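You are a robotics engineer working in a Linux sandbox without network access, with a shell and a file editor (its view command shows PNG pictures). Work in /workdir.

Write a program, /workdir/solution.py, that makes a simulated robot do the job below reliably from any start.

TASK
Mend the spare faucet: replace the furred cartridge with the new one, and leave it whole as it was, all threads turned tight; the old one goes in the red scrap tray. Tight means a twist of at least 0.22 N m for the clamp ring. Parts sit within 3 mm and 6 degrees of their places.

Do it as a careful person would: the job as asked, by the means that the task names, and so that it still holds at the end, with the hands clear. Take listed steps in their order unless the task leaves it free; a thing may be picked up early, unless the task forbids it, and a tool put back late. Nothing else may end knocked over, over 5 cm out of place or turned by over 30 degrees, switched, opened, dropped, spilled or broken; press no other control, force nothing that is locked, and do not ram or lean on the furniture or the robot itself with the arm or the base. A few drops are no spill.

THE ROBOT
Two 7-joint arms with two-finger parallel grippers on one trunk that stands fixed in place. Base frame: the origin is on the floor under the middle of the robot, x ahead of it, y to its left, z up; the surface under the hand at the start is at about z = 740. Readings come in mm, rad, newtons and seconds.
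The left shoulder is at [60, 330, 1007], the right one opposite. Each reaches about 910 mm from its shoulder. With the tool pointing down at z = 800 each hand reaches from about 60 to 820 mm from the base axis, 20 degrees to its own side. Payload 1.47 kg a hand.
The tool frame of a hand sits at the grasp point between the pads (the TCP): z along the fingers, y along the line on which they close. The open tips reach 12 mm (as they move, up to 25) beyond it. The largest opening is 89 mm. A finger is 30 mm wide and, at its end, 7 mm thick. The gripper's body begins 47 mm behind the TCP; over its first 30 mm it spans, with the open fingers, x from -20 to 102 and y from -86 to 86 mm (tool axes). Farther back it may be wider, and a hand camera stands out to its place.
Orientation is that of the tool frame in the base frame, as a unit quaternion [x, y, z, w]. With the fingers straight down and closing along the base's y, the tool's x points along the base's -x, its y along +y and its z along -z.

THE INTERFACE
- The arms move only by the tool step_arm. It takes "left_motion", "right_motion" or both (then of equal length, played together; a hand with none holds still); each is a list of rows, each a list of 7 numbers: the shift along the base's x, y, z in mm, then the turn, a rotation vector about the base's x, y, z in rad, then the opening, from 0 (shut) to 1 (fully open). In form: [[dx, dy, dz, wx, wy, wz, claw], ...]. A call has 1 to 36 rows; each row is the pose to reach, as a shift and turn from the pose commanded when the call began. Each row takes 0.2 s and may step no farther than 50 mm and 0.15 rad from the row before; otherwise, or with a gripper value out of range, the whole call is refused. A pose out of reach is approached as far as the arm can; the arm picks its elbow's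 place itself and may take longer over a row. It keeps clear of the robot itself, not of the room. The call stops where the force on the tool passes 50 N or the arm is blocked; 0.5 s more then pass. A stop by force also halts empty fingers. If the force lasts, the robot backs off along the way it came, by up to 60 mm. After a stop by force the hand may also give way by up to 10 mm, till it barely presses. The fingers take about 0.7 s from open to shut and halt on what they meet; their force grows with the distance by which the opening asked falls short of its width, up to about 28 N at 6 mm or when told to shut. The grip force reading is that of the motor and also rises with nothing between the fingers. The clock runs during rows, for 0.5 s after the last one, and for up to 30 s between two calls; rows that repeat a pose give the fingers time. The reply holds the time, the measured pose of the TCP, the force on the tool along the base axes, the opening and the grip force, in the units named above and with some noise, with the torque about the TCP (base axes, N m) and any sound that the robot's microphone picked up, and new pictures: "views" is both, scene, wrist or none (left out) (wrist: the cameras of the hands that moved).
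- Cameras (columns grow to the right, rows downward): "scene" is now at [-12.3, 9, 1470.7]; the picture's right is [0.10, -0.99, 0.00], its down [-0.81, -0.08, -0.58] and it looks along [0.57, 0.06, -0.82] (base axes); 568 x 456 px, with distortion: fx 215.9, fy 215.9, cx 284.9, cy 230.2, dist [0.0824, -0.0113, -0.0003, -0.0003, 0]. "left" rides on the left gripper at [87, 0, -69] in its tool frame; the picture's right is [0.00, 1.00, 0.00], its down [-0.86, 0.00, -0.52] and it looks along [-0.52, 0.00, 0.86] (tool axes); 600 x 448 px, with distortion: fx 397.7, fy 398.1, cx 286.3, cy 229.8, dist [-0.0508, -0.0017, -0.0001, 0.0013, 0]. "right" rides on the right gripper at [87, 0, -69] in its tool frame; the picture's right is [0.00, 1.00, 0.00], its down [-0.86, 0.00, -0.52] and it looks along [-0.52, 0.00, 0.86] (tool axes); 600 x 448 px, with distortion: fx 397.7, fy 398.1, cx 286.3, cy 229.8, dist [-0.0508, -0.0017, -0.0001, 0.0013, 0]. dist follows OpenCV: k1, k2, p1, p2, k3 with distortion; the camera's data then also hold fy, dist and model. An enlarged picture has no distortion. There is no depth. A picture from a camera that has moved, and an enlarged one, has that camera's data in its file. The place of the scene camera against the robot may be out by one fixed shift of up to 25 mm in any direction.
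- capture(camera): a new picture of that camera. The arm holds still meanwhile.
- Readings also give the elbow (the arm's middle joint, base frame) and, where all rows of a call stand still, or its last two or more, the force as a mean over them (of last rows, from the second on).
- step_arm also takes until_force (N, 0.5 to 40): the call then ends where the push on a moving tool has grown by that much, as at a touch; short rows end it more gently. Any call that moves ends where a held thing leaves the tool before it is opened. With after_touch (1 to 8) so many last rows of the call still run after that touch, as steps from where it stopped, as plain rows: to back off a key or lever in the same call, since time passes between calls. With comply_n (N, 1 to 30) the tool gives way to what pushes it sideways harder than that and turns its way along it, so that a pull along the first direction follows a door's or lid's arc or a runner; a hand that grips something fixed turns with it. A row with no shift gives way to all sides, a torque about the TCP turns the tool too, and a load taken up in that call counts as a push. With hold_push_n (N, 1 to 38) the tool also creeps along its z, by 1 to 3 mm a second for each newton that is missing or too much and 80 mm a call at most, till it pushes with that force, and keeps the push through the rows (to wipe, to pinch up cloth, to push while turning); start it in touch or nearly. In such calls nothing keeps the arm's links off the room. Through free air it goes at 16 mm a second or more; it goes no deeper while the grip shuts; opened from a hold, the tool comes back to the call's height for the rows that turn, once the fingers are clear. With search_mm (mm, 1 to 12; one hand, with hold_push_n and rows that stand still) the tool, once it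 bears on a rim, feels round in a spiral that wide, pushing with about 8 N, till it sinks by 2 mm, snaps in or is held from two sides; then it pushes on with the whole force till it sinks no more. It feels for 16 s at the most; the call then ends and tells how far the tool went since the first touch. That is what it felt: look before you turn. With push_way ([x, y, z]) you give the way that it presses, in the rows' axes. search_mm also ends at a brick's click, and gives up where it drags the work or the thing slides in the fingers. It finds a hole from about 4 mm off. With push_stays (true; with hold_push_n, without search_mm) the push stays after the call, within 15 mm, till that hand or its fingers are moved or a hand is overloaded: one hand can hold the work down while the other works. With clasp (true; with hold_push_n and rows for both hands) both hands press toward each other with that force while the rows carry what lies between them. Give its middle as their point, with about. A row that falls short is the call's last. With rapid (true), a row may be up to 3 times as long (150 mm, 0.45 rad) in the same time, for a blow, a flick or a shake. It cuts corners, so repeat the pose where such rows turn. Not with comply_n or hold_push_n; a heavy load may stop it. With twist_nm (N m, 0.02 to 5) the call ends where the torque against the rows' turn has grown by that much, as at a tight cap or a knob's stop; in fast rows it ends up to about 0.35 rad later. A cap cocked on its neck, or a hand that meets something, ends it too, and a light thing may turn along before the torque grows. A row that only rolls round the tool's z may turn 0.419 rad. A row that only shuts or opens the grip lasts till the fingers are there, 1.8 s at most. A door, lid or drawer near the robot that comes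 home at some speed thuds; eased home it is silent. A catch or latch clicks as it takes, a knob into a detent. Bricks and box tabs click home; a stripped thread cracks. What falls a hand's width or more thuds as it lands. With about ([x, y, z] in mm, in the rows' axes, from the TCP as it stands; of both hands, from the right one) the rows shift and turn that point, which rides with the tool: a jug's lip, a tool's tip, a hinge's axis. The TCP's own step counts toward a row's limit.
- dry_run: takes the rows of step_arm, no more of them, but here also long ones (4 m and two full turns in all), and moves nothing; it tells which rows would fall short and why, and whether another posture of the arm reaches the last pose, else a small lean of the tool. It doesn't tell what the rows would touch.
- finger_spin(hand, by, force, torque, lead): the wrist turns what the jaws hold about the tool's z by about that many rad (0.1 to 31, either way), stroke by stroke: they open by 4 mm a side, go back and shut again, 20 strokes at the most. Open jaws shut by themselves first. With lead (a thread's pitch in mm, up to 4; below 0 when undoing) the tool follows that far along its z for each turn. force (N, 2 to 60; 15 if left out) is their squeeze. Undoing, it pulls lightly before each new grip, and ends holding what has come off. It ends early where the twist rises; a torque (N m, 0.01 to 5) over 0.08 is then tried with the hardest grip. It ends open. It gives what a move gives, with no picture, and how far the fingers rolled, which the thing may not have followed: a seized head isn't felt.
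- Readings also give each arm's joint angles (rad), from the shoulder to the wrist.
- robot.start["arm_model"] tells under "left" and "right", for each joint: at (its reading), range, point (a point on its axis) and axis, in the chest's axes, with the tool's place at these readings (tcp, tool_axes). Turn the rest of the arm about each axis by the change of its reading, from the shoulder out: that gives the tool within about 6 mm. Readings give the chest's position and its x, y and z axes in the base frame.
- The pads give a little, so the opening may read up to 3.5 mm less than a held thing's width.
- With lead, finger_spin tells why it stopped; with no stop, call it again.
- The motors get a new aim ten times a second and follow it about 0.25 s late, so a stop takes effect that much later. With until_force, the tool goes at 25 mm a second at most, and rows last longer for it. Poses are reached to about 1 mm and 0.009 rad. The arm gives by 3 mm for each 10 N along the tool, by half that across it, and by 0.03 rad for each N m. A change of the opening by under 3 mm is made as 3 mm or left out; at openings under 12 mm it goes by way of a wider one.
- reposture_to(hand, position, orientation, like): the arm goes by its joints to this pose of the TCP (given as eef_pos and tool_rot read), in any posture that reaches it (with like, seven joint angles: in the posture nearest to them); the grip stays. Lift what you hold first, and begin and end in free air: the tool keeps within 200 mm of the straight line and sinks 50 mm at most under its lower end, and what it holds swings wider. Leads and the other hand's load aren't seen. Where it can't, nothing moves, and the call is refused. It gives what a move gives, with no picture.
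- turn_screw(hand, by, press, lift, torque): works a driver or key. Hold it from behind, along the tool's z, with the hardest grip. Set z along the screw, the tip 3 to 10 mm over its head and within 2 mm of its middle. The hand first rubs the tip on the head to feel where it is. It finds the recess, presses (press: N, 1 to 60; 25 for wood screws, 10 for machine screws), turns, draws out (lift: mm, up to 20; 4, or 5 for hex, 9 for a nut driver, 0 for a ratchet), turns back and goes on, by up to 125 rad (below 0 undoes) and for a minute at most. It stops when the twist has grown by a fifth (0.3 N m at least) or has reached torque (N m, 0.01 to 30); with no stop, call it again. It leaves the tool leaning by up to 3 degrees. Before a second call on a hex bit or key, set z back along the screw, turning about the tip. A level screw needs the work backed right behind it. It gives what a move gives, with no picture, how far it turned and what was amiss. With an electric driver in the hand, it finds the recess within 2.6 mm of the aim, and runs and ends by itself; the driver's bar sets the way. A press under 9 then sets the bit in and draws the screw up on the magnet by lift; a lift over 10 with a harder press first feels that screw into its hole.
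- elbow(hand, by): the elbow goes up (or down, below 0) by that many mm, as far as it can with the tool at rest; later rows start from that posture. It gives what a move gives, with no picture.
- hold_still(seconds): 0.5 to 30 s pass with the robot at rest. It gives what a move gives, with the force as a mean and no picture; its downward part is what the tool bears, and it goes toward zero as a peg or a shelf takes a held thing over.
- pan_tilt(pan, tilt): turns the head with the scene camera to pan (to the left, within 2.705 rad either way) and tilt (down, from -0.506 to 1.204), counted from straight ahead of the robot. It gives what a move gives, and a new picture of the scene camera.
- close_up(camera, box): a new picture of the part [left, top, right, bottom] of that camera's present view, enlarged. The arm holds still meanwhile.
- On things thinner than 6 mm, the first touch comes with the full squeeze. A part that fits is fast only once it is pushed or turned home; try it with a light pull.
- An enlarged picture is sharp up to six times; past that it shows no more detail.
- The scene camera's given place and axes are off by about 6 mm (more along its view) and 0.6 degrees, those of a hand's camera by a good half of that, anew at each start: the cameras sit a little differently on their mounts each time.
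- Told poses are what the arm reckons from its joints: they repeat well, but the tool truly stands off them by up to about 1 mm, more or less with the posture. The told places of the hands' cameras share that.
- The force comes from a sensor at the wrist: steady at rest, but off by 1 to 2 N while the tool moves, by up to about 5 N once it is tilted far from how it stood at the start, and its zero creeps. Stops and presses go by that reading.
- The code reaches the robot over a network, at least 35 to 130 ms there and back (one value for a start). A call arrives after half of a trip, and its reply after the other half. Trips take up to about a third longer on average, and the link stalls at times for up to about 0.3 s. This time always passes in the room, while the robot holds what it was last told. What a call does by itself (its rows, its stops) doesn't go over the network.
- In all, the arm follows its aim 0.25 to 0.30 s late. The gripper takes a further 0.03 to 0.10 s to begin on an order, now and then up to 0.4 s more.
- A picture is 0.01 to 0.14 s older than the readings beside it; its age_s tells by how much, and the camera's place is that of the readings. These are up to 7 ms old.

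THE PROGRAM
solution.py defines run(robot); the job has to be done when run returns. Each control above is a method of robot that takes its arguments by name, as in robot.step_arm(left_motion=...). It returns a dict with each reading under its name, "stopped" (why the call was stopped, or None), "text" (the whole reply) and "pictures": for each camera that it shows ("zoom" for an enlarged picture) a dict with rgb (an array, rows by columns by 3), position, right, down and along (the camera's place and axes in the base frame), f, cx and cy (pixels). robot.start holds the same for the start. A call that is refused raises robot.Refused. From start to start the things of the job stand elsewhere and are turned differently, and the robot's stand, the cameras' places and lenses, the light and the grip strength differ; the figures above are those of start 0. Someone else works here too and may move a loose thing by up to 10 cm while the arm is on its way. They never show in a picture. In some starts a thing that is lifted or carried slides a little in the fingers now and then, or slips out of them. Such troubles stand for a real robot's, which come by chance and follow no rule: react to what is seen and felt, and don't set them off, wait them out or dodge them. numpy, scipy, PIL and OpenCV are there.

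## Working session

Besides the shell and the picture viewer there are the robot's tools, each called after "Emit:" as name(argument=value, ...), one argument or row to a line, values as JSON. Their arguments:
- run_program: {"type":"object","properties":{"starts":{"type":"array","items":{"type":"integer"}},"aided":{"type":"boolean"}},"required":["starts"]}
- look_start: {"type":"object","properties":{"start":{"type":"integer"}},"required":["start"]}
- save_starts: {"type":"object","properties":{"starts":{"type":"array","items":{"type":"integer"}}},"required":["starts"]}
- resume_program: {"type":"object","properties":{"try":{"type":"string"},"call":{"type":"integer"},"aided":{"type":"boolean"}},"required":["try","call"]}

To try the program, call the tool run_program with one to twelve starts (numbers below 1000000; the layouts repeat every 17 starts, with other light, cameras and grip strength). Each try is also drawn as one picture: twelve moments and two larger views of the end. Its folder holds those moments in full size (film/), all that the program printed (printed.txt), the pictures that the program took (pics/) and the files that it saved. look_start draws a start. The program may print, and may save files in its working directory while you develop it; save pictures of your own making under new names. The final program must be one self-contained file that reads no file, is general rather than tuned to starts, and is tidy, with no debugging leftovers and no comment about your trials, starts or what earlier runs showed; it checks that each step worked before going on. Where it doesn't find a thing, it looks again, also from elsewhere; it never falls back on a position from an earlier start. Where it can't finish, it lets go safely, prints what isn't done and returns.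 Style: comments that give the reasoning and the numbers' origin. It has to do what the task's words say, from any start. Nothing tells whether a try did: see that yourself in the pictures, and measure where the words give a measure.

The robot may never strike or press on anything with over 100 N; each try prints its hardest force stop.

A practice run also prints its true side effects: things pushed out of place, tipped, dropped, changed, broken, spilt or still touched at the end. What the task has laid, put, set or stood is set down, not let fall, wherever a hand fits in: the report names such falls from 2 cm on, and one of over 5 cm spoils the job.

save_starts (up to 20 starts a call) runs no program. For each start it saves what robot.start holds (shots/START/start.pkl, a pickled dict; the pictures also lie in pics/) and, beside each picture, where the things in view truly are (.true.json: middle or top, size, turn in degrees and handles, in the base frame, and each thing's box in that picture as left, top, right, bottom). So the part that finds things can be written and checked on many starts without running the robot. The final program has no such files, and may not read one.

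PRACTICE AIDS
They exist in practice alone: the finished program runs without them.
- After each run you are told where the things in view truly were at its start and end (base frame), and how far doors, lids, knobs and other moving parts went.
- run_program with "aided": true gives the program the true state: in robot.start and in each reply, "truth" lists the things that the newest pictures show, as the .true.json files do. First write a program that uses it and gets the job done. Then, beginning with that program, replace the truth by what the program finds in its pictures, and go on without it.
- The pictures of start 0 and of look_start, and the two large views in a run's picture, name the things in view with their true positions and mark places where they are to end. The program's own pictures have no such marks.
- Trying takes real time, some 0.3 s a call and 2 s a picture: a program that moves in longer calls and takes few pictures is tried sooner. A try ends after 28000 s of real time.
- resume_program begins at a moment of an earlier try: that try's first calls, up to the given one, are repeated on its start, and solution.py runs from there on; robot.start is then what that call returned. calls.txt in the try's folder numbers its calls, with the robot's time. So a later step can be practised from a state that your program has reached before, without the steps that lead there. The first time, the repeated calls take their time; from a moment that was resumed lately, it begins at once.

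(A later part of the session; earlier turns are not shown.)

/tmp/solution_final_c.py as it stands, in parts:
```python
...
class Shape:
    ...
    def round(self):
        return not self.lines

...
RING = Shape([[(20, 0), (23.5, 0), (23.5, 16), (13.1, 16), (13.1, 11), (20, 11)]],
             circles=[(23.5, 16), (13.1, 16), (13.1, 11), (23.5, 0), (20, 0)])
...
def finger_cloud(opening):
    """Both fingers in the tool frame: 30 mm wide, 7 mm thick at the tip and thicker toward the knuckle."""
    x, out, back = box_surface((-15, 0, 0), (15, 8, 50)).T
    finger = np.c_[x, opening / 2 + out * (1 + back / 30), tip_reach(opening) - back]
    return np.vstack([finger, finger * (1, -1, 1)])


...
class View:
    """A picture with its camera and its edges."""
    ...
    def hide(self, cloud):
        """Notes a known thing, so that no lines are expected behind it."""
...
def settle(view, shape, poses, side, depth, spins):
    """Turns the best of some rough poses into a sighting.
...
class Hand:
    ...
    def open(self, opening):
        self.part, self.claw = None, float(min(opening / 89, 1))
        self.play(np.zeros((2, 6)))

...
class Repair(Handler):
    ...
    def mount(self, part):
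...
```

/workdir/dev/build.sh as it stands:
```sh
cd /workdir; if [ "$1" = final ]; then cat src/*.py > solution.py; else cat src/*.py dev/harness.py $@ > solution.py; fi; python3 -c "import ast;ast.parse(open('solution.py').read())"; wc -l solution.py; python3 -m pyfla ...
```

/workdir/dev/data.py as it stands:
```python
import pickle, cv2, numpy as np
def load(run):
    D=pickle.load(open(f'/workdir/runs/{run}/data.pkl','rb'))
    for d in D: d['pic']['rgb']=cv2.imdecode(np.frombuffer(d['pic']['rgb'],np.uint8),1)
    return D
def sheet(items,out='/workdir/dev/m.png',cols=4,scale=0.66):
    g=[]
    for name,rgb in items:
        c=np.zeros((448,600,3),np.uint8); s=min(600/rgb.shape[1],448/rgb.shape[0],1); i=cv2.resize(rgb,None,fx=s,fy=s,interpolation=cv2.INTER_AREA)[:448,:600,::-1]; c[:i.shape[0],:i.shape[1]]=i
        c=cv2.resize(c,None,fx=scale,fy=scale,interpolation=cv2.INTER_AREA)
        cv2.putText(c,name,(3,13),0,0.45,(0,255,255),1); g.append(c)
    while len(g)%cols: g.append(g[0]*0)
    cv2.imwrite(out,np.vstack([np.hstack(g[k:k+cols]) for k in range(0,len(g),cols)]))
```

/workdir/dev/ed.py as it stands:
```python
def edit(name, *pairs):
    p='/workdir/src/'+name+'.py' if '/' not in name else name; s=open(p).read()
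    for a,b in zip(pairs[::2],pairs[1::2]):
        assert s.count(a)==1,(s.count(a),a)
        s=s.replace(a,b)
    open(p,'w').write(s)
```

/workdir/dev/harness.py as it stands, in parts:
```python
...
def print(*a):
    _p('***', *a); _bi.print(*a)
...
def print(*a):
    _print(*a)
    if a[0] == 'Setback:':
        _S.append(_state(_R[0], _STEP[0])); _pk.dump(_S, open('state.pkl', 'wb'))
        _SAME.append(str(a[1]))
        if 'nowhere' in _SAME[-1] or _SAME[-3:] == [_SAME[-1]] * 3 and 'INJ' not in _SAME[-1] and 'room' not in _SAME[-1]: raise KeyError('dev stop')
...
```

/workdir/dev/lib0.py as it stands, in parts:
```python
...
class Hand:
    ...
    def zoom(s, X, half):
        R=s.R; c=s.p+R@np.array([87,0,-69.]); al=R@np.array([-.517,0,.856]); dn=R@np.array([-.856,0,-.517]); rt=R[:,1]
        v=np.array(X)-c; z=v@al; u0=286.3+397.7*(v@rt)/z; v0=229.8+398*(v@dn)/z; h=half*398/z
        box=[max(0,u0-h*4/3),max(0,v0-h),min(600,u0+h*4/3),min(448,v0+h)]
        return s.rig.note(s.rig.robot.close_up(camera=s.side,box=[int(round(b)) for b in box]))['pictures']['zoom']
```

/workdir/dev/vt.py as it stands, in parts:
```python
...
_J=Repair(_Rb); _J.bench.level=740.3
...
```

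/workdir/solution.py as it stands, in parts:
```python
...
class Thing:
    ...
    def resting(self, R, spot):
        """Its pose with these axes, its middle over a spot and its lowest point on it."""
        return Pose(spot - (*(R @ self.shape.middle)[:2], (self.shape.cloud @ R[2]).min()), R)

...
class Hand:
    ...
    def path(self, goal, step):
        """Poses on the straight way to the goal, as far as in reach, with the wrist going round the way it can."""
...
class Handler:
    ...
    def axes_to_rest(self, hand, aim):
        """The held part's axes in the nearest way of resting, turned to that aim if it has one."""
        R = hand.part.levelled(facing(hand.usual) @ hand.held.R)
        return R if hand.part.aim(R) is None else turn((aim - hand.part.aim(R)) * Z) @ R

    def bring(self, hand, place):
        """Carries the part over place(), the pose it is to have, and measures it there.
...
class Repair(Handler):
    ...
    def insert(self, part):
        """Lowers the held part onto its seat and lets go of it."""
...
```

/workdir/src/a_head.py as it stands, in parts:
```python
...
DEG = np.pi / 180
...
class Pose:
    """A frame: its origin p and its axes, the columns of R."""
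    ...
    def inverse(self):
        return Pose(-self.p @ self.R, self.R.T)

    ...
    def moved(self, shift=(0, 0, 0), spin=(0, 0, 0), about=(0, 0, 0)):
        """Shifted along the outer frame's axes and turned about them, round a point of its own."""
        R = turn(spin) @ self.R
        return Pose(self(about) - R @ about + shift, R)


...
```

```bash
cd /workdir; python3 - <<'E'
import cv2,numpy as np,json
r='runs/058_start92008/pics/'
ims=[]
for n in (169,172,183,189,193,199,203,209,212):
    im=cv2.imread(f'{r}{n}_zoom.png'); j=json.load(open(f'{r}{n}_zoom.json')); print(n,j['position'],np.round(j['along'],2))
    im=(255*(cv2.resize(im,(450,336))/255.)**0.75).astype(np.uint8); cv2.putText(im,str(n),(3,16),0,0.6,(0,255,255)); ims.append(im)
cv2.imwrite('dev/m.png',np.vstack([np.hstack(ims[k:k+3]) for k in (0,3,6)]))
E
sed -n '172,216p' runs/058_start92008/calls.txt | tr '\n' ';'
```

```text
169 [604.2, 83.7, 1015.2] [-0.   -0.52 -0.86]
172 [603.1, 59.2, 1003.8] [ 0.   -0.52 -0.86]
183 [557.7, -420.8, 886.3] [ 0.11 -0.19 -0.98]
189 [554.2, -441.9, 921.4] [ 0.1  -0.19 -0.98]
193 [449.6, -93.0, 885.7] [ 0.1  -0.18 -0.98]
199 [442.4, -109.6, 920.9] [ 0.1  -0.2  -0.97]
203 [638.9, -462.0, 912.6] [ 0.1  -0.19 -0.98]
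209 [639.3, -485.0, 921.3] [ 0.06 -0.18 -0.98]
212 [477.7, -403.3, 906.7] [ 0.03 -0.18 -0.98]
172 360.3 s hold_still;173 363.3 s step_arm;174 363.4 s close_up;175 366.4 s step_arm;176 367.5 s step_arm;177 367.6 s close_up;178 368.9 s step_arm;179 369.7 s step_arm;180 370.6 s step_arm;181 376.2 s step_arm;182 377.5 s step_arm;183 379.0 s step_arm;184 380.9 s step_arm;185 382.9 s step_arm;186 384.6 s reposture_to;187 385.7 s pan_tilt;188 390.4 s step_arm;189 391.6 s step_arm;190 393.5 s step_arm;191 395.4 s step_arm;192 395.5 s close_up;193 396.7 s step_arm;194 398.0 s step_arm;195 402.5 s step_arm;196 403.9 s step_arm;197 405.8 s step_arm;198 407.1 s step_arm;199 408.8 s step_arm;200 409.7 s step_arm;201 409.8 s close_up;202 411.1 s step_arm;203 416.8 s step_arm;204 418.3 s step_arm;205 419.7 s step_arm;206 420.6 s step_arm;207 421.5 s step_arm;208 423.0 s step_arm;209 424.9 s step_arm;210 427.8 s step_arm;211 427.9 s close_up;212 429.2 s step_arm;213 429.3 s close_up;214 430.9 s step_arm;215 432.3 s step_arm;216 433.2 s step_arm;
```

View /workdir/dev/m.png

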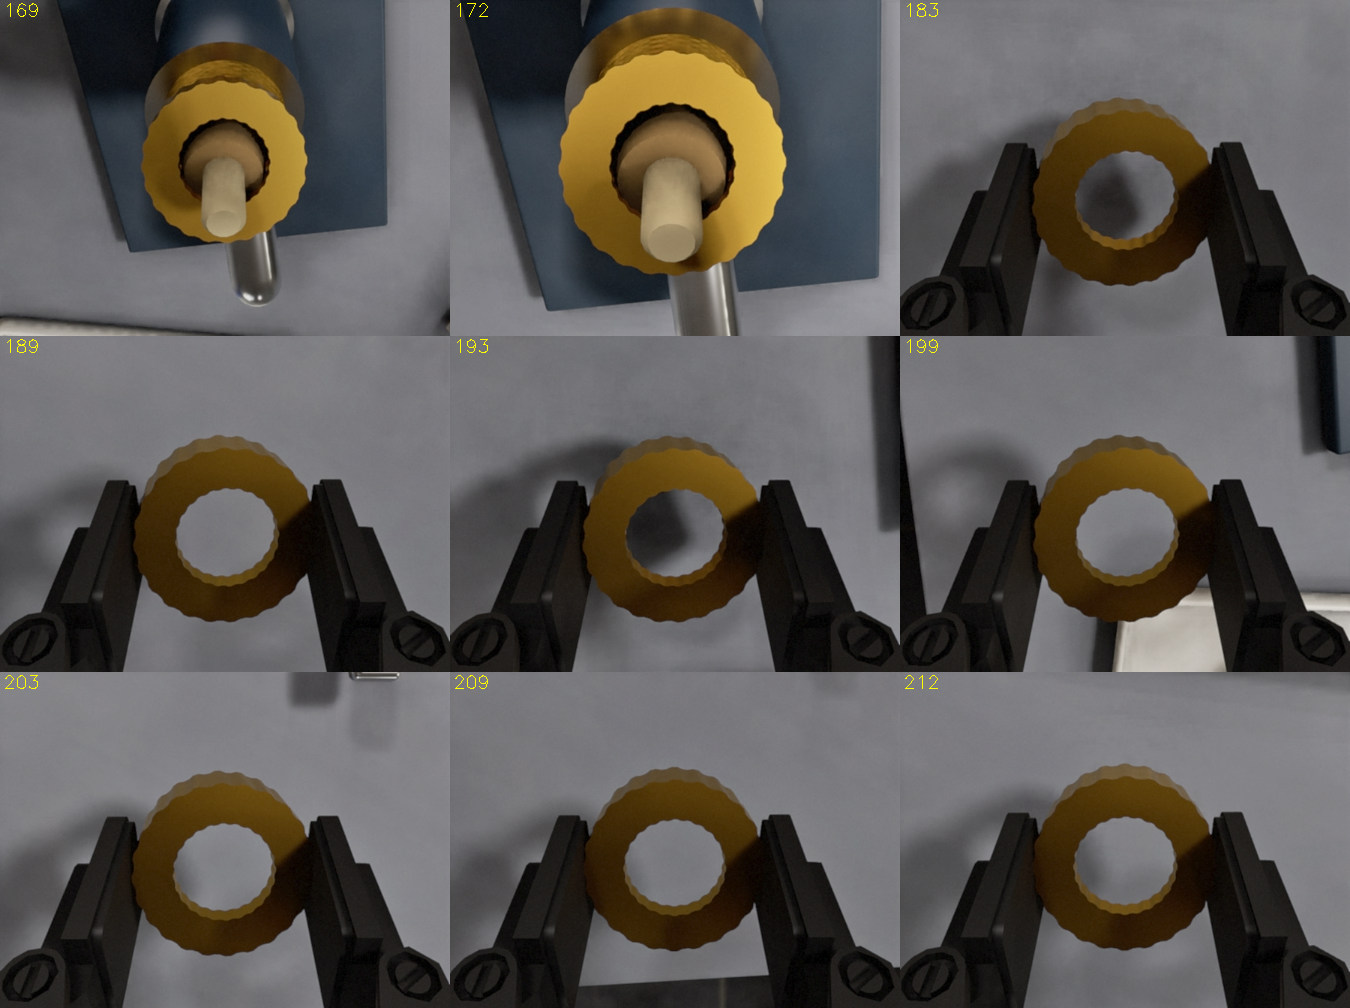

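```bash
cd /workdir; cat > dev/t58.py <<'E'
exec(open('/workdir/dev/vt.py').read())
import json
r='/workdir/runs/058_start92008/pics/'; mount=_J.right.mount
for n in (183,189,193,199,203,209,212):
    j=json.load(open(f'{r}{n}_zoom.json')); j['rgb']=cv2.imread(f'{r}{n}_zoom.png')[...,::-1]
    v=View(j); tool=v.camera@mount.inverse; v.hide(tool(finger_cloud(46)))
    best=None
    for tip in range(-40,41,10):
        pose=(tool@Pose((0,0,25),np.diag([-1.,1,-1]))).moved(spin=tool.R@(0,tip*DEG,0),about=8*Z)
        s=settle(v,RING,[pose],10,14,AXES); best=s if best is None or s.weight>best.weight else best
    held=tool.inverse@best.pose
    print(n,'tool lean',round(180-tool.tilt/DEG),'ring tilt',round(best.pose.tilt/DEG),'w',round(best.weight,1),'ring low',best.pose(RING.cloud)[:,2].min().round(1),'finger low',tool(finger_cloud(46))[:,2].min().round(1),held.p)
E
python3 dev/t58.py
```

```text
183 tool lean 21 ring tilt 1 w 6.6 ring low 768.4 finger low 760.7 [ 0.49 -1.67 24.27]
189 tool lean 21 ring tilt 0 w 6.9 ring low 803.5 finger low 796.1 [ 0.48 -1.69 24.26]
193 tool lean 21 ring tilt 1 w 7.0 ring low 767.2 finger low 760.1 [ 0.48 -1.69 24.36]
199 tool lean 21 ring tilt 1 w 7.0 ring low 803.4 finger low 796.2 [ 0.49 -1.64 24.23]
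203 tool lean 21 ring tilt 2 w 7.0 ring low 792.9 finger low 787.1 [ 0.07 -1.48 25.15]
209 tool lean 21 ring tilt 2 w 7.1 ring low 799.5 finger low 795.9 [-0.01 -1.22 26.6 ]
212 tool lean 21 ring tilt 0 w 7.3 ring low 785.4 finger low 782.3 [-0.21 -1.2  26.7 ]
```

```bash
cd /workdir; python3 - <<'E'
import sys,re; sys.path.insert(0,'dev')
from ed import edit
edit('g_work','''        goal, seen = self.bring(hand, lambda: part.resting(self.axes_to_rest(hand, aim), spot))
''','''        goal, seen = self.bring(hand, lambda: part.resting(self.axes_to_rest(hand, aim), spot))
        # A leaning finger's corner may reach a few mm lower than the part, and then touches first.
        goal = goal.moved(max(spot[2] - goal(finger_cloud(round(hand.opening)))[:, 2].min(), 0) * Z)
''')
E
bash dev/build.sh final; awk 'length>120' solution.py; md5sum solution.py; cp solution.py /tmp/solution_final_d.py
```

```text
1583 solution.py
9013e84d7cdc645744705b6170523b33  solution.py
```

Emit:
run_program(
  starts=[93013,93014,93015,93016,93017,93018,93019,93020,93021,93022,93023,93024],
)

```text
start 93013: the program ran to its end; ended at 600 s after 337 calls; force stops 0; side effects: none; picture: runs/059_start93013/film.png
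truly, at the start (base frame, mm): spare faucet middle [637.0, -112.0, 790.0], turned -94.0 degrees; new cartridge middle [677.0, -338.0, 783.0], turned -90.0 degrees; dome cover middle [640.0, -77.0, 844.0], turned -94.0 degrees; faucet lever middle [637.0, -110.0, 878.0], turned -94.0 degrees; scrap tray top [682.0, 249.0, 744.0], turned -100.0 degrees
truly, at the end (base frame, mm): spare faucet middle [637.0, -112.0, 790.0], turned -94.0 degrees; new cartridge middle [639.0, -76.0, 845.0], turned -95.0 degrees; dome cover middle [639.0, -77.0, 844.0], turned -95.0 degrees; faucet lever middle [637.0, -110.0, 878.0], turned -95.0 degrees; furred cartridge middle [681.0, 249.0, 783.0], turned -101.0 degrees; scrap tray top [682.0, 249.0, 744.0], turned -100.0 degrees

start 93014: the program ran to its end; ended at 676 s after 369 calls; force stops 0; side effects: none; picture: runs/059_start93014/film.png
truly, at the start (base frame, mm): spare faucet middle [479.0, -39.0, 790.0], turned -95.0 degrees; new cartridge middle [475.0, -272.0, 783.0], turned -101.0 degrees; dome cover middle [482.0, -4.0, 844.0], turned -95.0 degrees; faucet lever middle [479.0, -37.0, 878.0], turned -95.0 degrees; scrap tray top [533.0, 299.0, 744.0], turned -95.0 degrees; white parts tray middle [477.0, -313.0, 747.0], turned -101.0 degrees; red scrap tray middle [533.0, 299.0, 755.0], turned -95.0 degrees
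truly, at the end (base frame, mm): spare faucet middle [479.0, -39.0, 790.0], turned -95.0 degrees; new cartridge middle [482.0, -4.0, 845.0], turned -102.0 degrees; dome cover middle [482.0, -4.0, 844.0], turned -105.0 degrees; faucet lever middle [479.0, -37.0, 878.0], turned -96.0 degrees; furred cartridge middle [531.0, 298.0, 783.0], turned -97.0 degrees; scrap tray top [533.0, 299.0, 744.0], turned -95.0 degrees; white parts tray middle [477.0, -313.0, 747.0], turned -101.0 degrees; red scrap tray middle [533.0, 299.0, 755.0], turned -95.0 degrees
Setback: the lever has shifted in the fingers

start 93015: the program ran to its end; ended at 621 s after 334 calls; force stops 0; side effects: none; picture: runs/059_start93015/film.png
truly, at the start (base frame, mm): spare faucet middle [535.0, 3.0, 790.0], turned -77.0 degrees; new cartridge middle [512.0, -253.0, 783.0], turned -64.0 degrees; dome cover middle [527.0, 37.0, 844.0], turned -77.0 degrees; faucet lever middle [535.0, 5.0, 878.0], turned -77.0 degrees; scrap tray top [535.0, 355.0, 744.0], turned -93.0 degrees; red scrap tray middle [535.0, 355.0, 755.0], turned -93.0 degrees; white parts tray middle [538.0, -284.0, 747.0], turned -64.0 degrees
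truly, at the end (base frame, mm): spare faucet middle [535.0, 3.0, 790.0], turned -77.0 degrees; dome cover middle [527.0, 37.0, 844.0], turned -76.0 degrees; faucet lever middle [535.0, 5.0, 878.0], turned -77.0 degrees; furred cartridge middle [536.0, 355.0, 783.0], turned -78.0 degrees; scrap tray top [535.0, 355.0, 744.0], turned -93.0 degrees; red scrap tray middle [535.0, 355.0, 755.0], turned -93.0 degrees; white parts tray middle [538.0, -284.0, 747.0], turned -64.0 degrees

start 93016: the program ran to its end; ended at 620 s after 337 calls; force stops 0; side effects: none; picture: runs/059_start93016/film.png
truly, at the start (base frame, mm): spare faucet middle [662.0, -97.0, 790.0], turned -89.0 degrees; new cartridge middle [689.0, -342.0, 783.0], turned -93.0 degrees; dome cover middle [662.0, -62.0, 844.0], turned -89.0 degrees; faucet lever middle [662.0, -95.0, 878.0], turned -89.0 degrees; scrap tray top [631.0, 256.0, 744.0], turned -84.0 degrees; red scrap tray middle [631.0, 256.0, 755.0], turned -84.0 degrees
truly, at the end (base frame, mm): spare faucet middle [662.0, -97.0, 790.0], turned -89.0 degrees; new cartridge middle [662.0, -62.0, 845.0], turned -92.0 degrees; dome cover middle [662.0, -62.0, 844.0], turned -90.0 degrees; faucet lever middle [662.0, -95.0, 878.0], turned -90.0 degrees; furred cartridge middle [630.0, 258.0, 783.0], turned -90.0 degrees; scrap tray top [631.0, 256.0, 744.0], turned -84.0 degrees

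start 93017: the program ran to its end; ended at 598 s after 337 calls; force stops 0; side effects: none; picture: runs/059_start93017/film.png
truly, at the start (base frame, mm): spare faucet middle [527.0, -178.0, 790.0], turned -104.0 degrees; new cartridge middle [418.0, -369.0, 783.0], turned -98.0 degrees; dome cover middle [536.0, -144.0, 844.0], turned -104.0 degrees; faucet lever middle [527.0, -176.0, 878.0], turned -104.0 degrees; scrap tray top [532.0, 210.0, 744.0], turned -107.0 degrees; white parts tray middle [423.0, -410.0, 747.0], turned -98.0 degrees; red scrap tray middle [532.0, 210.0, 755.0], turned -107.0 degrees
truly, at the end (base frame, mm): spare faucet middle [527.0, -178.0, 790.0], turned -104.0 degrees; dome cover middle [536.0, -144.0, 844.0], turned -105.0 degrees; faucet lever middle [528.0, -176.0, 878.0], turned -104.0 degrees; furred cartridge middle [531.0, 208.0, 783.0], turned -103.0 degrees; scrap tray top [532.0, 210.0, 744.0], turned -107.0 degrees; white parts tray middle [423.0, -410.0, 747.0], turned -98.0 degrees

start 93018: the program ran to its end; ended at 605 s after 340 calls; force stops 0; side effects: none; picture: runs/059_start93018/film.png
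truly, at the start (base frame, mm): spare faucet middle [631.0, -7.0, 790.0], turned -89.0 degrees; new cartridge middle [595.0, -218.0, 783.0], turned -103.0 degrees; dome cover middle [631.0, 28.0, 844.0], turned -89.0 degrees; faucet lever middle [631.0, -5.0, 878.0], turned -89.0 degrees; scrap tray top [619.0, 360.0, 744.0], turned -81.0 degrees; white parts tray middle [595.0, -259.0, 747.0], turned -103.0 degrees
truly, at the end (base frame, mm): spare faucet middle [631.0, -7.0, 790.0], turned -89.0 degrees; new cartridge middle [631.0, 29.0, 845.0], turned -102.0 degrees; dome cover middle [631.0, 28.0, 844.0], turned -85.0 degrees; faucet lever middle [631.0, -5.0, 878.0], turned -90.0 degrees; furred cartridge middle [621.0, 360.0, 783.0], turned -88.0 degrees; scrap tray top [619.0, 360.0, 744.0], turned -81.0 degrees

start 93019: the program ran to its end; ended at 696 s after 365 calls; force stops 0; side effects: none; picture: runs/059_start93019/film.png
truly, at the start (base frame, mm): spare faucet middle [616.0, -164.0, 790.0], turned -91.0 degrees; new cartridge middle [609.0, -381.0, 783.0], turned -127.0 degrees; dome cover middle [617.0, -129.0, 844.0], turned -91.0 degrees; faucet lever middle [616.0, -162.0, 878.0], turned -91.0 degrees; scrap tray top [571.0, 192.0, 744.0], turned -89.0 degrees; red scrap tray middle [571.0, 192.0, 755.0], turned -89.0 degrees; white parts tray middle [593.0, -419.0, 747.0], turned -127.0 degrees
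truly, at the end (base frame, mm): spare faucet middle [615.0, -163.0, 790.0], turned -91.0 degrees; dome cover middle [615.0, -128.0, 844.0], turned -93.0 degrees; faucet lever middle [616.0, -161.0, 878.0], turned -88.0 degrees; furred cartridge middle [571.0, 194.0, 783.0], turned -91.0 degrees; scrap tray top [571.0, 192.0, 744.0], turned -89.0 degrees; white parts tray middle [593.0, -419.0, 747.0], turned -127.0 degrees
Setback: the views of the lever don't agree

start 93020: the program ran to its end; ended at 602 s after 334 calls; force stops 0; side effects: none; picture: runs/059_start93020/film.png
truly, at the start (base frame, mm): spare faucet middle [677.0, -117.0, 790.0], turned -89.0 degrees; new cartridge middle [567.0, -294.0, 783.0], turned -87.0 degrees; dome cover middle [677.0, -82.0, 844.0], turned -89.0 degrees; faucet lever middle [677.0, -115.0, 878.0], turned -89.0 degrees; scrap tray top [682.0, 264.0, 744.0], turned -90.0 degrees
truly, at the end (base frame, mm): spare faucet middle [677.0, -117.0, 790.0], turned -89.0 degrees; new cartridge middle [676.0, -83.0, 845.0], turned -87.0 degrees; dome cover middle [677.0, -82.0, 844.0], turned -90.0 degrees; faucet lever middle [677.0, -115.0, 878.0], turned -89.0 degrees; furred cartridge middle [683.0, 267.0, 783.0], turned -90.0 degrees; scrap tray top [682.0, 264.0, 744.0], turned -90.0 degrees; white parts tray middle [579.0, -333.0, 747.0], turned -87.0 degrees

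start 93021: the program ran to its end; ended at 645 s after 352 calls; force stops 0; side effects: none; picture: runs/059_start93021/film.png
truly, at the start (base frame, mm): spare faucet middle [605.0, -43.0, 790.0], turned -89.0 degrees; new cartridge middle [617.0, -303.0, 783.0], turned -81.0 degrees; dome cover middle [605.0, -8.0, 844.0], turned -89.0 degrees; faucet lever middle [605.0, -41.0, 878.0], turned -89.0 degrees; scrap tray top [572.0, 290.0, 744.0], turned -88.0 degrees; red scrap tray middle [572.0, 290.0, 755.0], turned -88.0 degrees
truly, at the end (base frame, mm): spare faucet middle [605.0, -43.0, 790.0], turned -89.0 degrees; dome cover middle [605.0, -8.0, 844.0], turned -89.0 degrees; faucet lever middle [605.0, -41.0, 878.0], turned -90.0 degrees; furred cartridge middle [572.0, 289.0, 783.0], turned -89.0 degrees; scrap tray top [572.0, 290.0, 744.0], turned -88.0 degrees

start 93022: the program ran to its end; ended at 598 s after 337 calls; force stops 0; side effects: none; picture: runs/059_start93022/film.png
truly, at the start (base frame, mm): spare faucet middle [506.0, -88.0, 790.0], turned -89.0 degrees; new cartridge middle [514.0, -326.0, 783.0], turned -72.0 degrees; dome cover middle [505.0, -53.0, 844.0], turned -89.0 degrees; faucet lever middle [506.0, -86.0, 878.0], turned -89.0 degrees; scrap tray top [453.0, 262.0, 744.0], turned -82.0 degrees; red scrap tray middle [453.0, 262.0, 755.0], turned -82.0 degrees
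truly, at the end (base frame, mm): spare faucet middle [506.0, -87.0, 790.0], turned -89.0 degrees; dome cover middle [505.0, -52.0, 844.0], turned -90.0 degrees; faucet lever middle [505.0, -85.0, 878.0], turned -90.0 degrees; furred cartridge middle [454.0, 262.0, 783.0], turned -89.0 degrees; scrap tray top [453.0, 262.0, 744.0], turned -82.0 degrees; white parts tray middle [536.0, -361.0, 747.0], turned -72.0 degrees; red scrap tray middle [453.0, 262.0, 755.0], turned -82.0 degrees

start 93023: the program ran to its end; ended at 604 s after 334 calls; force stops 0; side effects: none; picture: runs/059_start93023/film.png
truly, at the start (base frame, mm): spare faucet middle [453.0, -99.0, 790.0], turned -104.0 degrees; new cartridge middle [395.0, -355.0, 783.0], turned -84.0 degrees; dome cover middle [461.0, -65.0, 844.0], turned -104.0 degrees; faucet lever middle [453.0, -97.0, 878.0], turned -104.0 degrees; scrap tray top [489.0, 258.0, 744.0], turned -106.0 degrees; white parts tray middle [409.0, -394.0, 747.0], turned -84.0 degrees; red scrap tray middle [489.0, 258.0, 755.0], turned -106.0 degrees
truly, at the end (base frame, mm): spare faucet middle [453.0, -99.0, 790.0], turned -104.0 degrees; dome cover middle [461.0, -65.0, 844.0], turned -104.0 degrees; faucet lever middle [454.0, -97.0, 878.0], turned -103.0 degrees; furred cartridge middle [488.0, 256.0, 783.0], turned -103.0 degrees; scrap tray top [489.0, 258.0, 744.0], turned -106.0 degrees; white parts tray middle [409.0, -394.0, 747.0], turned -84.0 degrees; red scrap tray middle [489.0, 258.0, 755.0], turned -106.0 degrees

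start 93024: the program ran to its end; ended at 1101 s after 549 calls; force stops 0; side effects: none; picture: runs/059_start93024/film.png
truly, at the start (base frame, mm): spare faucet middle [504.0, -70.0, 790.0], turned -104.0 degrees; new cartridge middle [416.0, -246.0, 783.0], turned -85.0 degrees; dome cover middle [513.0, -36.0, 844.0], turned -104.0 degrees; faucet lever middle [504.0, -68.0, 878.0], turned -104.0 degrees; scrap tray top [521.0, 313.0, 744.0], turned -81.0 degrees; red scrap tray middle [521.0, 313.0, 755.0], turned -81.0 degrees; white parts tray middle [429.0, -285.0, 747.0], turned -85.0 degrees
truly, at the end (base frame, mm): spare faucet middle [504.0, -70.0, 790.0], turned -104.0 degrees; dome cover middle [513.0, -36.0, 844.0], turned 27.0 degrees; faucet lever middle [504.0, -68.0, 878.0], turned -105.0 degrees; furred cartridge middle [521.0, 311.0, 783.0], turned -105.0 degrees; scrap tray top [521.0, 313.0, 744.0], turned -81.0 degrees; white parts tray middle [429.0, -285.0, 747.0], turned -85.0 degrees; red scrap tray middle [521.0, 313.0, 755.0], turned -81.0 degrees
Setback: the dome cover slipped out of the fingers
Setback: the dome cover slipped out of the fingers
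Setback: the fingers shut to 0 mm instead of 54
Setback: the lever slipped out of the fingers
Setback: the lever slipped out of the fingers
```

```bash
cd /workdir; ls runs | head -20 | tr '\n' ' '; ls runs/001*/pics runs/002*/pics 2>/dev/null | grep png | tr '\n' ' '; ls pics dev/*.png | head -40 | tr '\n' ' '
```

```text
001_start0 003_start0 004_start0 005_start0 006_start0 007_start0 008_start0 009_start0 010_start0 011_start0 012_start0 013_start0 014_start3 015_start3 016_start3 017_start1 017_start13 017_start15 018_start0 018_start10 000_left.png 000_right.png 000_scene.png 001_zoom.png 002_zoom.png 003_zoom.png 004_zoom.png 005_zoom.png 006_zoom.png 007_zoom.png 008_zoom.png dev/m.png dev/m2.png dev/ov0.png dev/ov12.png dev/ov6.png dev/top_all.png  pics: 
```

```bash
cd /workdir; python3 - <<'E'
import cv2,numpy as np,glob
fs=sorted(glob.glob('runs/001_start0/pics/*zoom.png'))
ims=[cv2.resize(cv2.imread(f),(560,440)) for f in fs][:8]
while len(ims)%3: ims.append(ims[0]*0)
cv2.imwrite('dev/m.png',np.vstack([np.hstack(ims[k:k+3]) for k in range(0,len(ims),3)]))
E
```

```text
(no output)
```

View /workdir/dev/m.png

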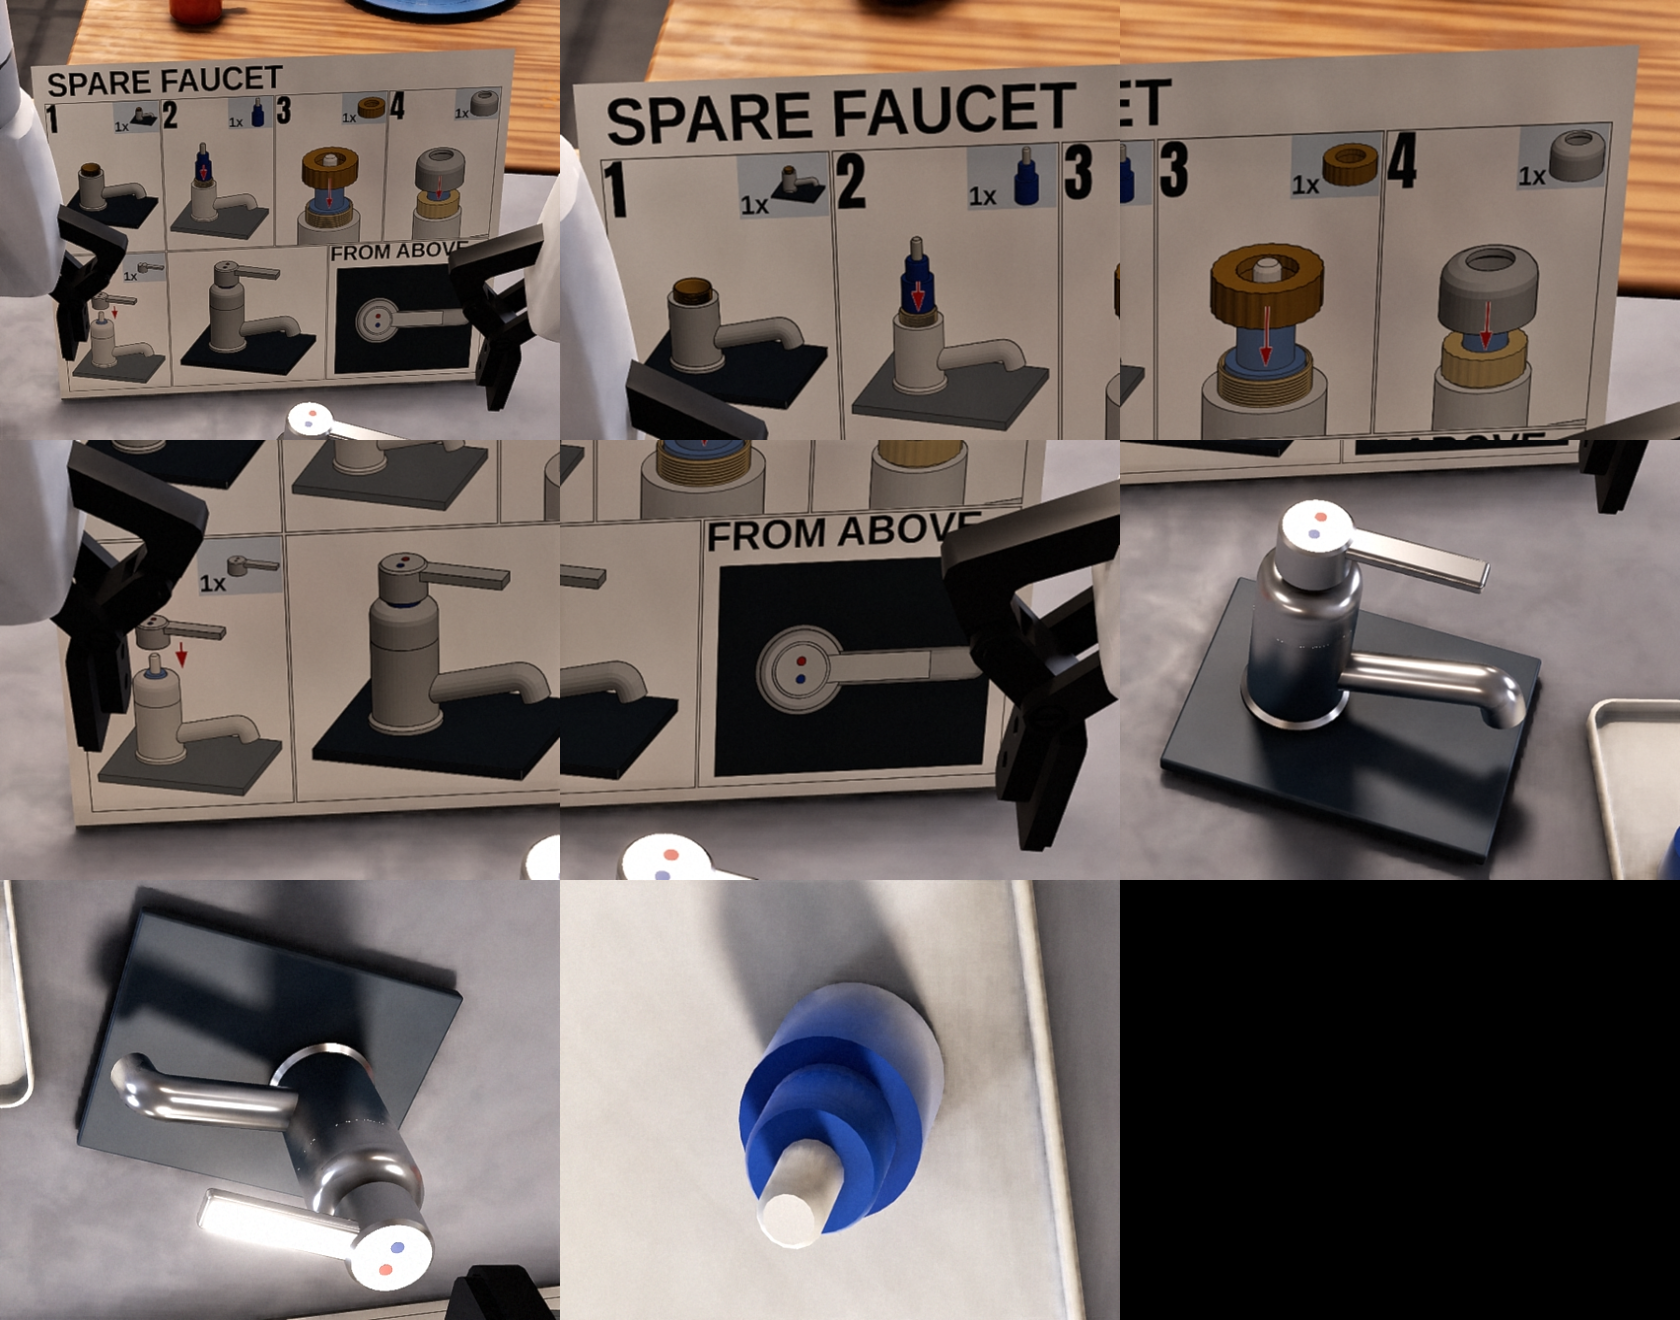

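Emit:
run_program(
  starts=[94101,94102,94103,94104,94105,94106,94107,94108,94109,94110,94111,94112],
)

```text
start 94101: the program ran to its end; ended at 677 s after 361 calls; force stops 0; side effects: none; picture: runs/060_start94101/film.png
truly, at the start (base frame, mm): spare faucet middle [637.0, -112.0, 790.0], turned -94.0 degrees; new cartridge middle [677.0, -338.0, 783.0], turned -90.0 degrees; dome cover middle [640.0, -77.0, 844.0], turned -94.0 degrees; faucet lever middle [637.0, -110.0, 878.0], turned -94.0 degrees; scrap tray top [682.0, 249.0, 744.0], turned -100.0 degrees; white parts tray middle [687.0, -378.0, 747.0], turned -90.0 degrees
truly, at the end (base frame, mm): spare faucet middle [637.0, -112.0, 790.0], turned -94.0 degrees; new cartridge middle [639.0, -76.0, 845.0], turned -90.0 degrees; dome cover middle [639.0, -77.0, 844.0], turned -95.0 degrees; faucet lever middle [637.0, -110.0, 878.0], turned -94.0 degrees; furred cartridge middle [682.0, 252.0, 783.0], turned -94.0 degrees; scrap tray top [682.0, 249.0, 744.0], turned -100.0 degrees
Setback: the fingers shut to 0 mm instead of 38

start 94102: the program ran to its end; ended at 598 s after 332 calls; force stops 0; side effects: none; picture: runs/060_start94102/film.png
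truly, at the start (base frame, mm): spare faucet middle [479.0, -39.0, 790.0], turned -95.0 degrees; new cartridge middle [475.0, -272.0, 783.0], turned -101.0 degrees; dome cover middle [482.0, -4.0, 844.0], turned -95.0 degrees; faucet lever middle [479.0, -37.0, 878.0], turned -95.0 degrees; scrap tray top [533.0, 299.0, 744.0], turned -95.0 degrees; red scrap tray middle [533.0, 299.0, 755.0], turned -95.0 degrees; white parts tray middle [477.0, -314.0, 747.0], turned -101.0 degrees
truly, at the end (base frame, mm): spare faucet middle [479.0, -39.0, 790.0], turned -95.0 degrees; dome cover middle [482.0, -4.0, 844.0], turned -98.0 degrees; faucet lever middle [479.0, -37.0, 878.0], turned -95.0 degrees; furred cartridge middle [534.0, 298.0, 783.0], turned -96.0 degrees; scrap tray top [533.0, 299.0, 744.0], turned -95.0 degrees; white parts tray middle [477.0, -314.0, 747.0], turned -101.0 degrees; red scrap tray middle [533.0, 299.0, 755.0], turned -95.0 degrees

start 94103: the program ran to its end; ended at 633 s after 336 calls; force stops 0; side effects: none; picture: runs/060_start94103/film.png
truly, at the start (base frame, mm): spare faucet middle [535.0, 3.0, 790.0], turned -77.0 degrees; new cartridge middle [512.0, -253.0, 783.0], turned -64.0 degrees; dome cover middle [527.0, 37.0, 844.0], turned -77.0 degrees; faucet lever middle [535.0, 5.0, 878.0], turned -77.0 degrees; scrap tray top [535.0, 356.0, 744.0], turned -93.0 degrees; red scrap tray middle [535.0, 356.0, 755.0], turned -93.0 degrees
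truly, at the end (base frame, mm): spare faucet middle [535.0, 3.0, 790.0], turned -77.0 degrees; dome cover middle [527.0, 37.0, 844.0], turned -76.0 degrees; faucet lever middle [534.0, 5.0, 878.0], turned -78.0 degrees; furred cartridge middle [535.0, 354.0, 783.0], turned -77.0 degrees; scrap tray top [535.0, 356.0, 744.0], turned -93.0 degrees; red scrap tray middle [535.0, 356.0, 755.0], turned -93.0 degrees; white parts tray middle [538.0, -284.0, 747.0], turned -64.0 degrees

start 94104: the program ran to its end; ended at 664 s after 359 calls; force stops 0; side effects: none; picture: runs/060_start94104/film.png
truly, at the start (base frame, mm): spare faucet middle [662.0, -97.0, 790.0], turned -89.0 degrees; new cartridge middle [689.0, -342.0, 783.0], turned -93.0 degrees; dome cover middle [662.0, -62.0, 844.0], turned -89.0 degrees; faucet lever middle [662.0, -95.0, 878.0], turned -89.0 degrees; scrap tray top [630.0, 257.0, 744.0], turned -84.0 degrees
truly, at the end (base frame, mm): spare faucet middle [662.0, -97.0, 790.0], turned -88.0 degrees; new cartridge middle [661.0, -62.0, 845.0], turned -94.0 degrees; dome cover middle [661.0, -62.0, 844.0], turned -83.0 degrees; faucet lever middle [661.0, -95.0, 878.0], turned -89.0 degrees; furred cartridge middle [629.0, 259.0, 783.0], turned -92.0 degrees; scrap tray top [630.0, 257.0, 744.0], turned -84.0 degrees
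Setback: the clamp ring slipped out of the fingers

start 94105: the program ran to its end; ended at 582 s after 339 calls; force stops 0; side effects: none; picture: runs/060_start94105/film.png
truly, at the start (base frame, mm): spare faucet middle [527.0, -178.0, 790.0], turned -104.0 degrees; new cartridge middle [418.0, -369.0, 783.0], turned -98.0 degrees; dome cover middle [536.0, -144.0, 844.0], turned -104.0 degrees; faucet lever middle [527.0, -176.0, 878.0], turned -104.0 degrees; scrap tray top [532.0, 210.0, 744.0], turned -107.0 degrees; red scrap tray middle [532.0, 210.0, 755.0], turned -107.0 degrees
truly, at the end (base frame, mm): spare faucet middle [527.0, -178.0, 790.0], turned -104.0 degrees; dome cover middle [536.0, -145.0, 844.0], turned -104.0 degrees; faucet lever middle [527.0, -176.0, 878.0], turned -105.0 degrees; furred cartridge middle [532.0, 212.0, 783.0], turned -105.0 degrees; scrap tray top [532.0, 210.0, 744.0], turned -107.0 degrees; white parts tray middle [423.0, -410.0, 747.0], turned -98.0 degrees

start 94106: the program ran to its end; ended at 618 s after 338 calls; force stops 0; side effects: none; picture: runs/060_start94106/film.png
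truly, at the start (base frame, mm): spare faucet middle [631.0, -7.0, 790.0], turned -89.0 degrees; new cartridge middle [595.0, -218.0, 783.0], turned -103.0 degrees; dome cover middle [631.0, 28.0, 844.0], turned -89.0 degrees; faucet lever middle [631.0, -5.0, 878.0], turned -89.0 degrees; scrap tray top [620.0, 360.0, 744.0], turned -81.0 degrees; red scrap tray middle [620.0, 360.0, 755.0], turned -81.0 degrees
truly, at the end (base frame, mm): spare faucet middle [631.0, -7.0, 790.0], turned -89.0 degrees; dome cover middle [631.0, 28.0, 844.0], turned -81.0 degrees; faucet lever middle [631.0, -5.0, 878.0], turned -89.0 degrees; furred cartridge middle [619.0, 360.0, 783.0], turned -88.0 degrees; scrap tray top [620.0, 360.0, 744.0], turned -81.0 degrees

start 94107: the program ran to its end; ended at 733 s after 391 calls; force stops 0; side effects: none; picture: runs/060_start94107/film.png
truly, at the start (base frame, mm): spare faucet middle [616.0, -164.0, 790.0], turned -91.0 degrees; new cartridge middle [609.0, -381.0, 783.0], turned -127.0 degrees; dome cover middle [617.0, -129.0, 844.0], turned -91.0 degrees; faucet lever middle [616.0, -162.0, 878.0], turned -91.0 degrees; scrap tray top [571.0, 192.0, 744.0], turned -89.0 degrees
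truly, at the end (base frame, mm): spare faucet middle [603.0, -150.0, 790.0], turned -84.0 degrees; new cartridge middle [599.0, -115.0, 845.0], turned -112.0 degrees; dome cover middle [599.0, -115.0, 844.0], turned -92.0 degrees; faucet lever middle [601.0, -148.0, 878.0], turned -86.0 degrees; furred cartridge middle [571.0, 192.0, 783.0], turned -92.0 degrees; scrap tray top [571.0, 192.0, 744.0], turned -89.0 degrees; white parts tray middle [593.0, -419.0, 747.0], turned -127.0 degrees
Setback: the clamp ring doesn't go down to its seat
Setback: the clamp ring slipped out of the fingers

start 94108: the program ran to its end; ended at 595 s after 328 calls; force stops 0; side effects: none; picture: runs/060_start94108/film.png
truly, at the start (base frame, mm): spare faucet middle [677.0, -117.0, 790.0], turned -89.0 degrees; new cartridge middle [567.0, -293.0, 783.0], turned -87.0 degrees; dome cover middle [677.0, -82.0, 844.0], turned -89.0 degrees; faucet lever middle [677.0, -115.0, 878.0], turned -89.0 degrees; scrap tray top [682.0, 264.0, 744.0], turned -90.0 degrees
truly, at the end (base frame, mm): spare faucet middle [677.0, -117.0, 790.0], turned -89.0 degrees; new cartridge middle [677.0, -82.0, 845.0], turned -87.0 degrees; dome cover middle [677.0, -82.0, 844.0], turned -89.0 degrees; faucet lever middle [677.0, -115.0, 878.0], turned -90.0 degrees; furred cartridge middle [682.0, 262.0, 783.0], turned -88.0 degrees; scrap tray top [682.0, 264.0, 744.0], turned -90.0 degrees; white parts tray middle [579.0, -333.0, 747.0], turned -87.0 degrees

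start 94109: the program ran to its end; ended at 606 s after 339 calls; force stops 0; side effects: none; picture: runs/060_start94109/film.png
truly, at the start (base frame, mm): spare faucet middle [605.0, -43.0, 790.0], turned -89.0 degrees; new cartridge middle [617.0, -303.0, 783.0], turned -81.0 degrees; dome cover middle [605.0, -8.0, 844.0], turned -89.0 degrees; faucet lever middle [605.0, -41.0, 878.0], turned -89.0 degrees; scrap tray top [572.0, 290.0, 744.0], turned -88.0 degrees
truly, at the end (base frame, mm): spare faucet middle [605.0, -43.0, 790.0], turned -89.0 degrees; new cartridge middle [605.0, -8.0, 845.0], turned -81.0 degrees; dome cover middle [605.0, -8.0, 844.0], turned -83.0 degrees; faucet lever middle [605.0, -41.0, 878.0], turned -90.0 degrees; furred cartridge middle [573.0, 288.0, 783.0], turned -89.0 degrees; scrap tray top [572.0, 290.0, 744.0], turned -88.0 degrees

start 94110: the program ran to its end; ended at 611 s after 342 calls; force stops 0; side effects: none; picture: runs/060_start94110/film.png
truly, at the start (base frame, mm): spare faucet middle [506.0, -87.0, 790.0], turned -89.0 degrees; new cartridge middle [514.0, -325.0, 783.0], turned -72.0 degrees; dome cover middle [505.0, -52.0, 844.0], turned -89.0 degrees; faucet lever middle [506.0, -85.0, 878.0], turned -89.0 degrees; scrap tray top [453.0, 263.0, 744.0], turned -82.0 degrees; red scrap tray middle [453.0, 263.0, 755.0], turned -82.0 degrees; white parts tray middle [536.0, -360.0, 747.0], turned -72.0 degrees
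truly, at the end (base frame, mm): spare faucet middle [506.0, -87.0, 790.0], turned -89.0 degrees; dome cover middle [505.0, -52.0, 844.0], turned -89.0 degrees; faucet lever middle [506.0, -85.0, 878.0], turned -88.0 degrees; furred cartridge middle [453.0, 262.0, 783.0], turned -89.0 degrees; scrap tray top [453.0, 263.0, 744.0], turned -82.0 degrees; white parts tray middle [536.0, -360.0, 747.0], turned -72.0 degrees; red scrap tray middle [453.0, 263.0, 755.0], turned -82.0 degrees

start 94111: the program ran to its end; ended at 600 s after 334 calls; force stops 0; side effects: none; picture: runs/060_start94111/film.png
truly, at the start (base frame, mm): spare faucet middle [453.0, -99.0, 790.0], turned -104.0 degrees; new cartridge middle [395.0, -355.0, 783.0], turned -84.0 degrees; dome cover middle [461.0, -65.0, 844.0], turned -104.0 degrees; faucet lever middle [453.0, -97.0, 878.0], turned -104.0 degrees; scrap tray top [489.0, 258.0, 744.0], turned -106.0 degrees; white parts tray middle [409.0, -394.0, 747.0], turned -84.0 degrees
truly, at the end (base frame, mm): spare faucet middle [453.0, -99.0, 790.0], turned -104.0 degrees; dome cover middle [461.0, -65.0, 844.0], turned -104.0 degrees; faucet lever middle [453.0, -97.0, 878.0], turned -103.0 degrees; furred cartridge middle [489.0, 258.0, 783.0], turned -103.0 degrees; scrap tray top [489.0, 258.0, 744.0], turned -106.0 degrees; white parts tray middle [409.0, -394.0, 747.0], turned -84.0 degrees; red scrap tray middle [489.0, 258.0, 755.0], turned -106.0 degrees

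start 94112: the program ran to its end; ended at 614 s after 335 calls; force stops 0; side effects: none; picture: runs/060_start94112/film.png
truly, at the start (base frame, mm): spare faucet middle [504.0, -70.0, 790.0], turned -104.0 degrees; new cartridge middle [416.0, -245.0, 783.0], turned -85.0 degrees; dome cover middle [513.0, -36.0, 844.0], turned -104.0 degrees; faucet lever middle [504.0, -68.0, 878.0], turned -104.0 degrees; scrap tray top [521.0, 313.0, 744.0], turned -81.0 degrees; white parts tray middle [430.0, -284.0, 747.0], turned -85.0 degrees; red scrap tray middle [521.0, 313.0, 755.0], turned -81.0 degrees
truly, at the end (base frame, mm): spare faucet middle [503.0, -68.0, 790.0], turned -104.0 degrees; dome cover middle [511.0, -34.0, 844.0], turned -104.0 degrees; faucet lever middle [503.0, -66.0, 878.0], turned -104.0 degrees; furred cartridge middle [520.0, 315.0, 783.0], turned -104.0 degrees; scrap tray top [521.0, 313.0, 744.0], turned -81.0 degrees; white parts tray middle [430.0, -284.0, 747.0], turned -85.0 degrees; red scrap tray middle [521.0, 313.0, 755.0], turned -81.0 degrees
```

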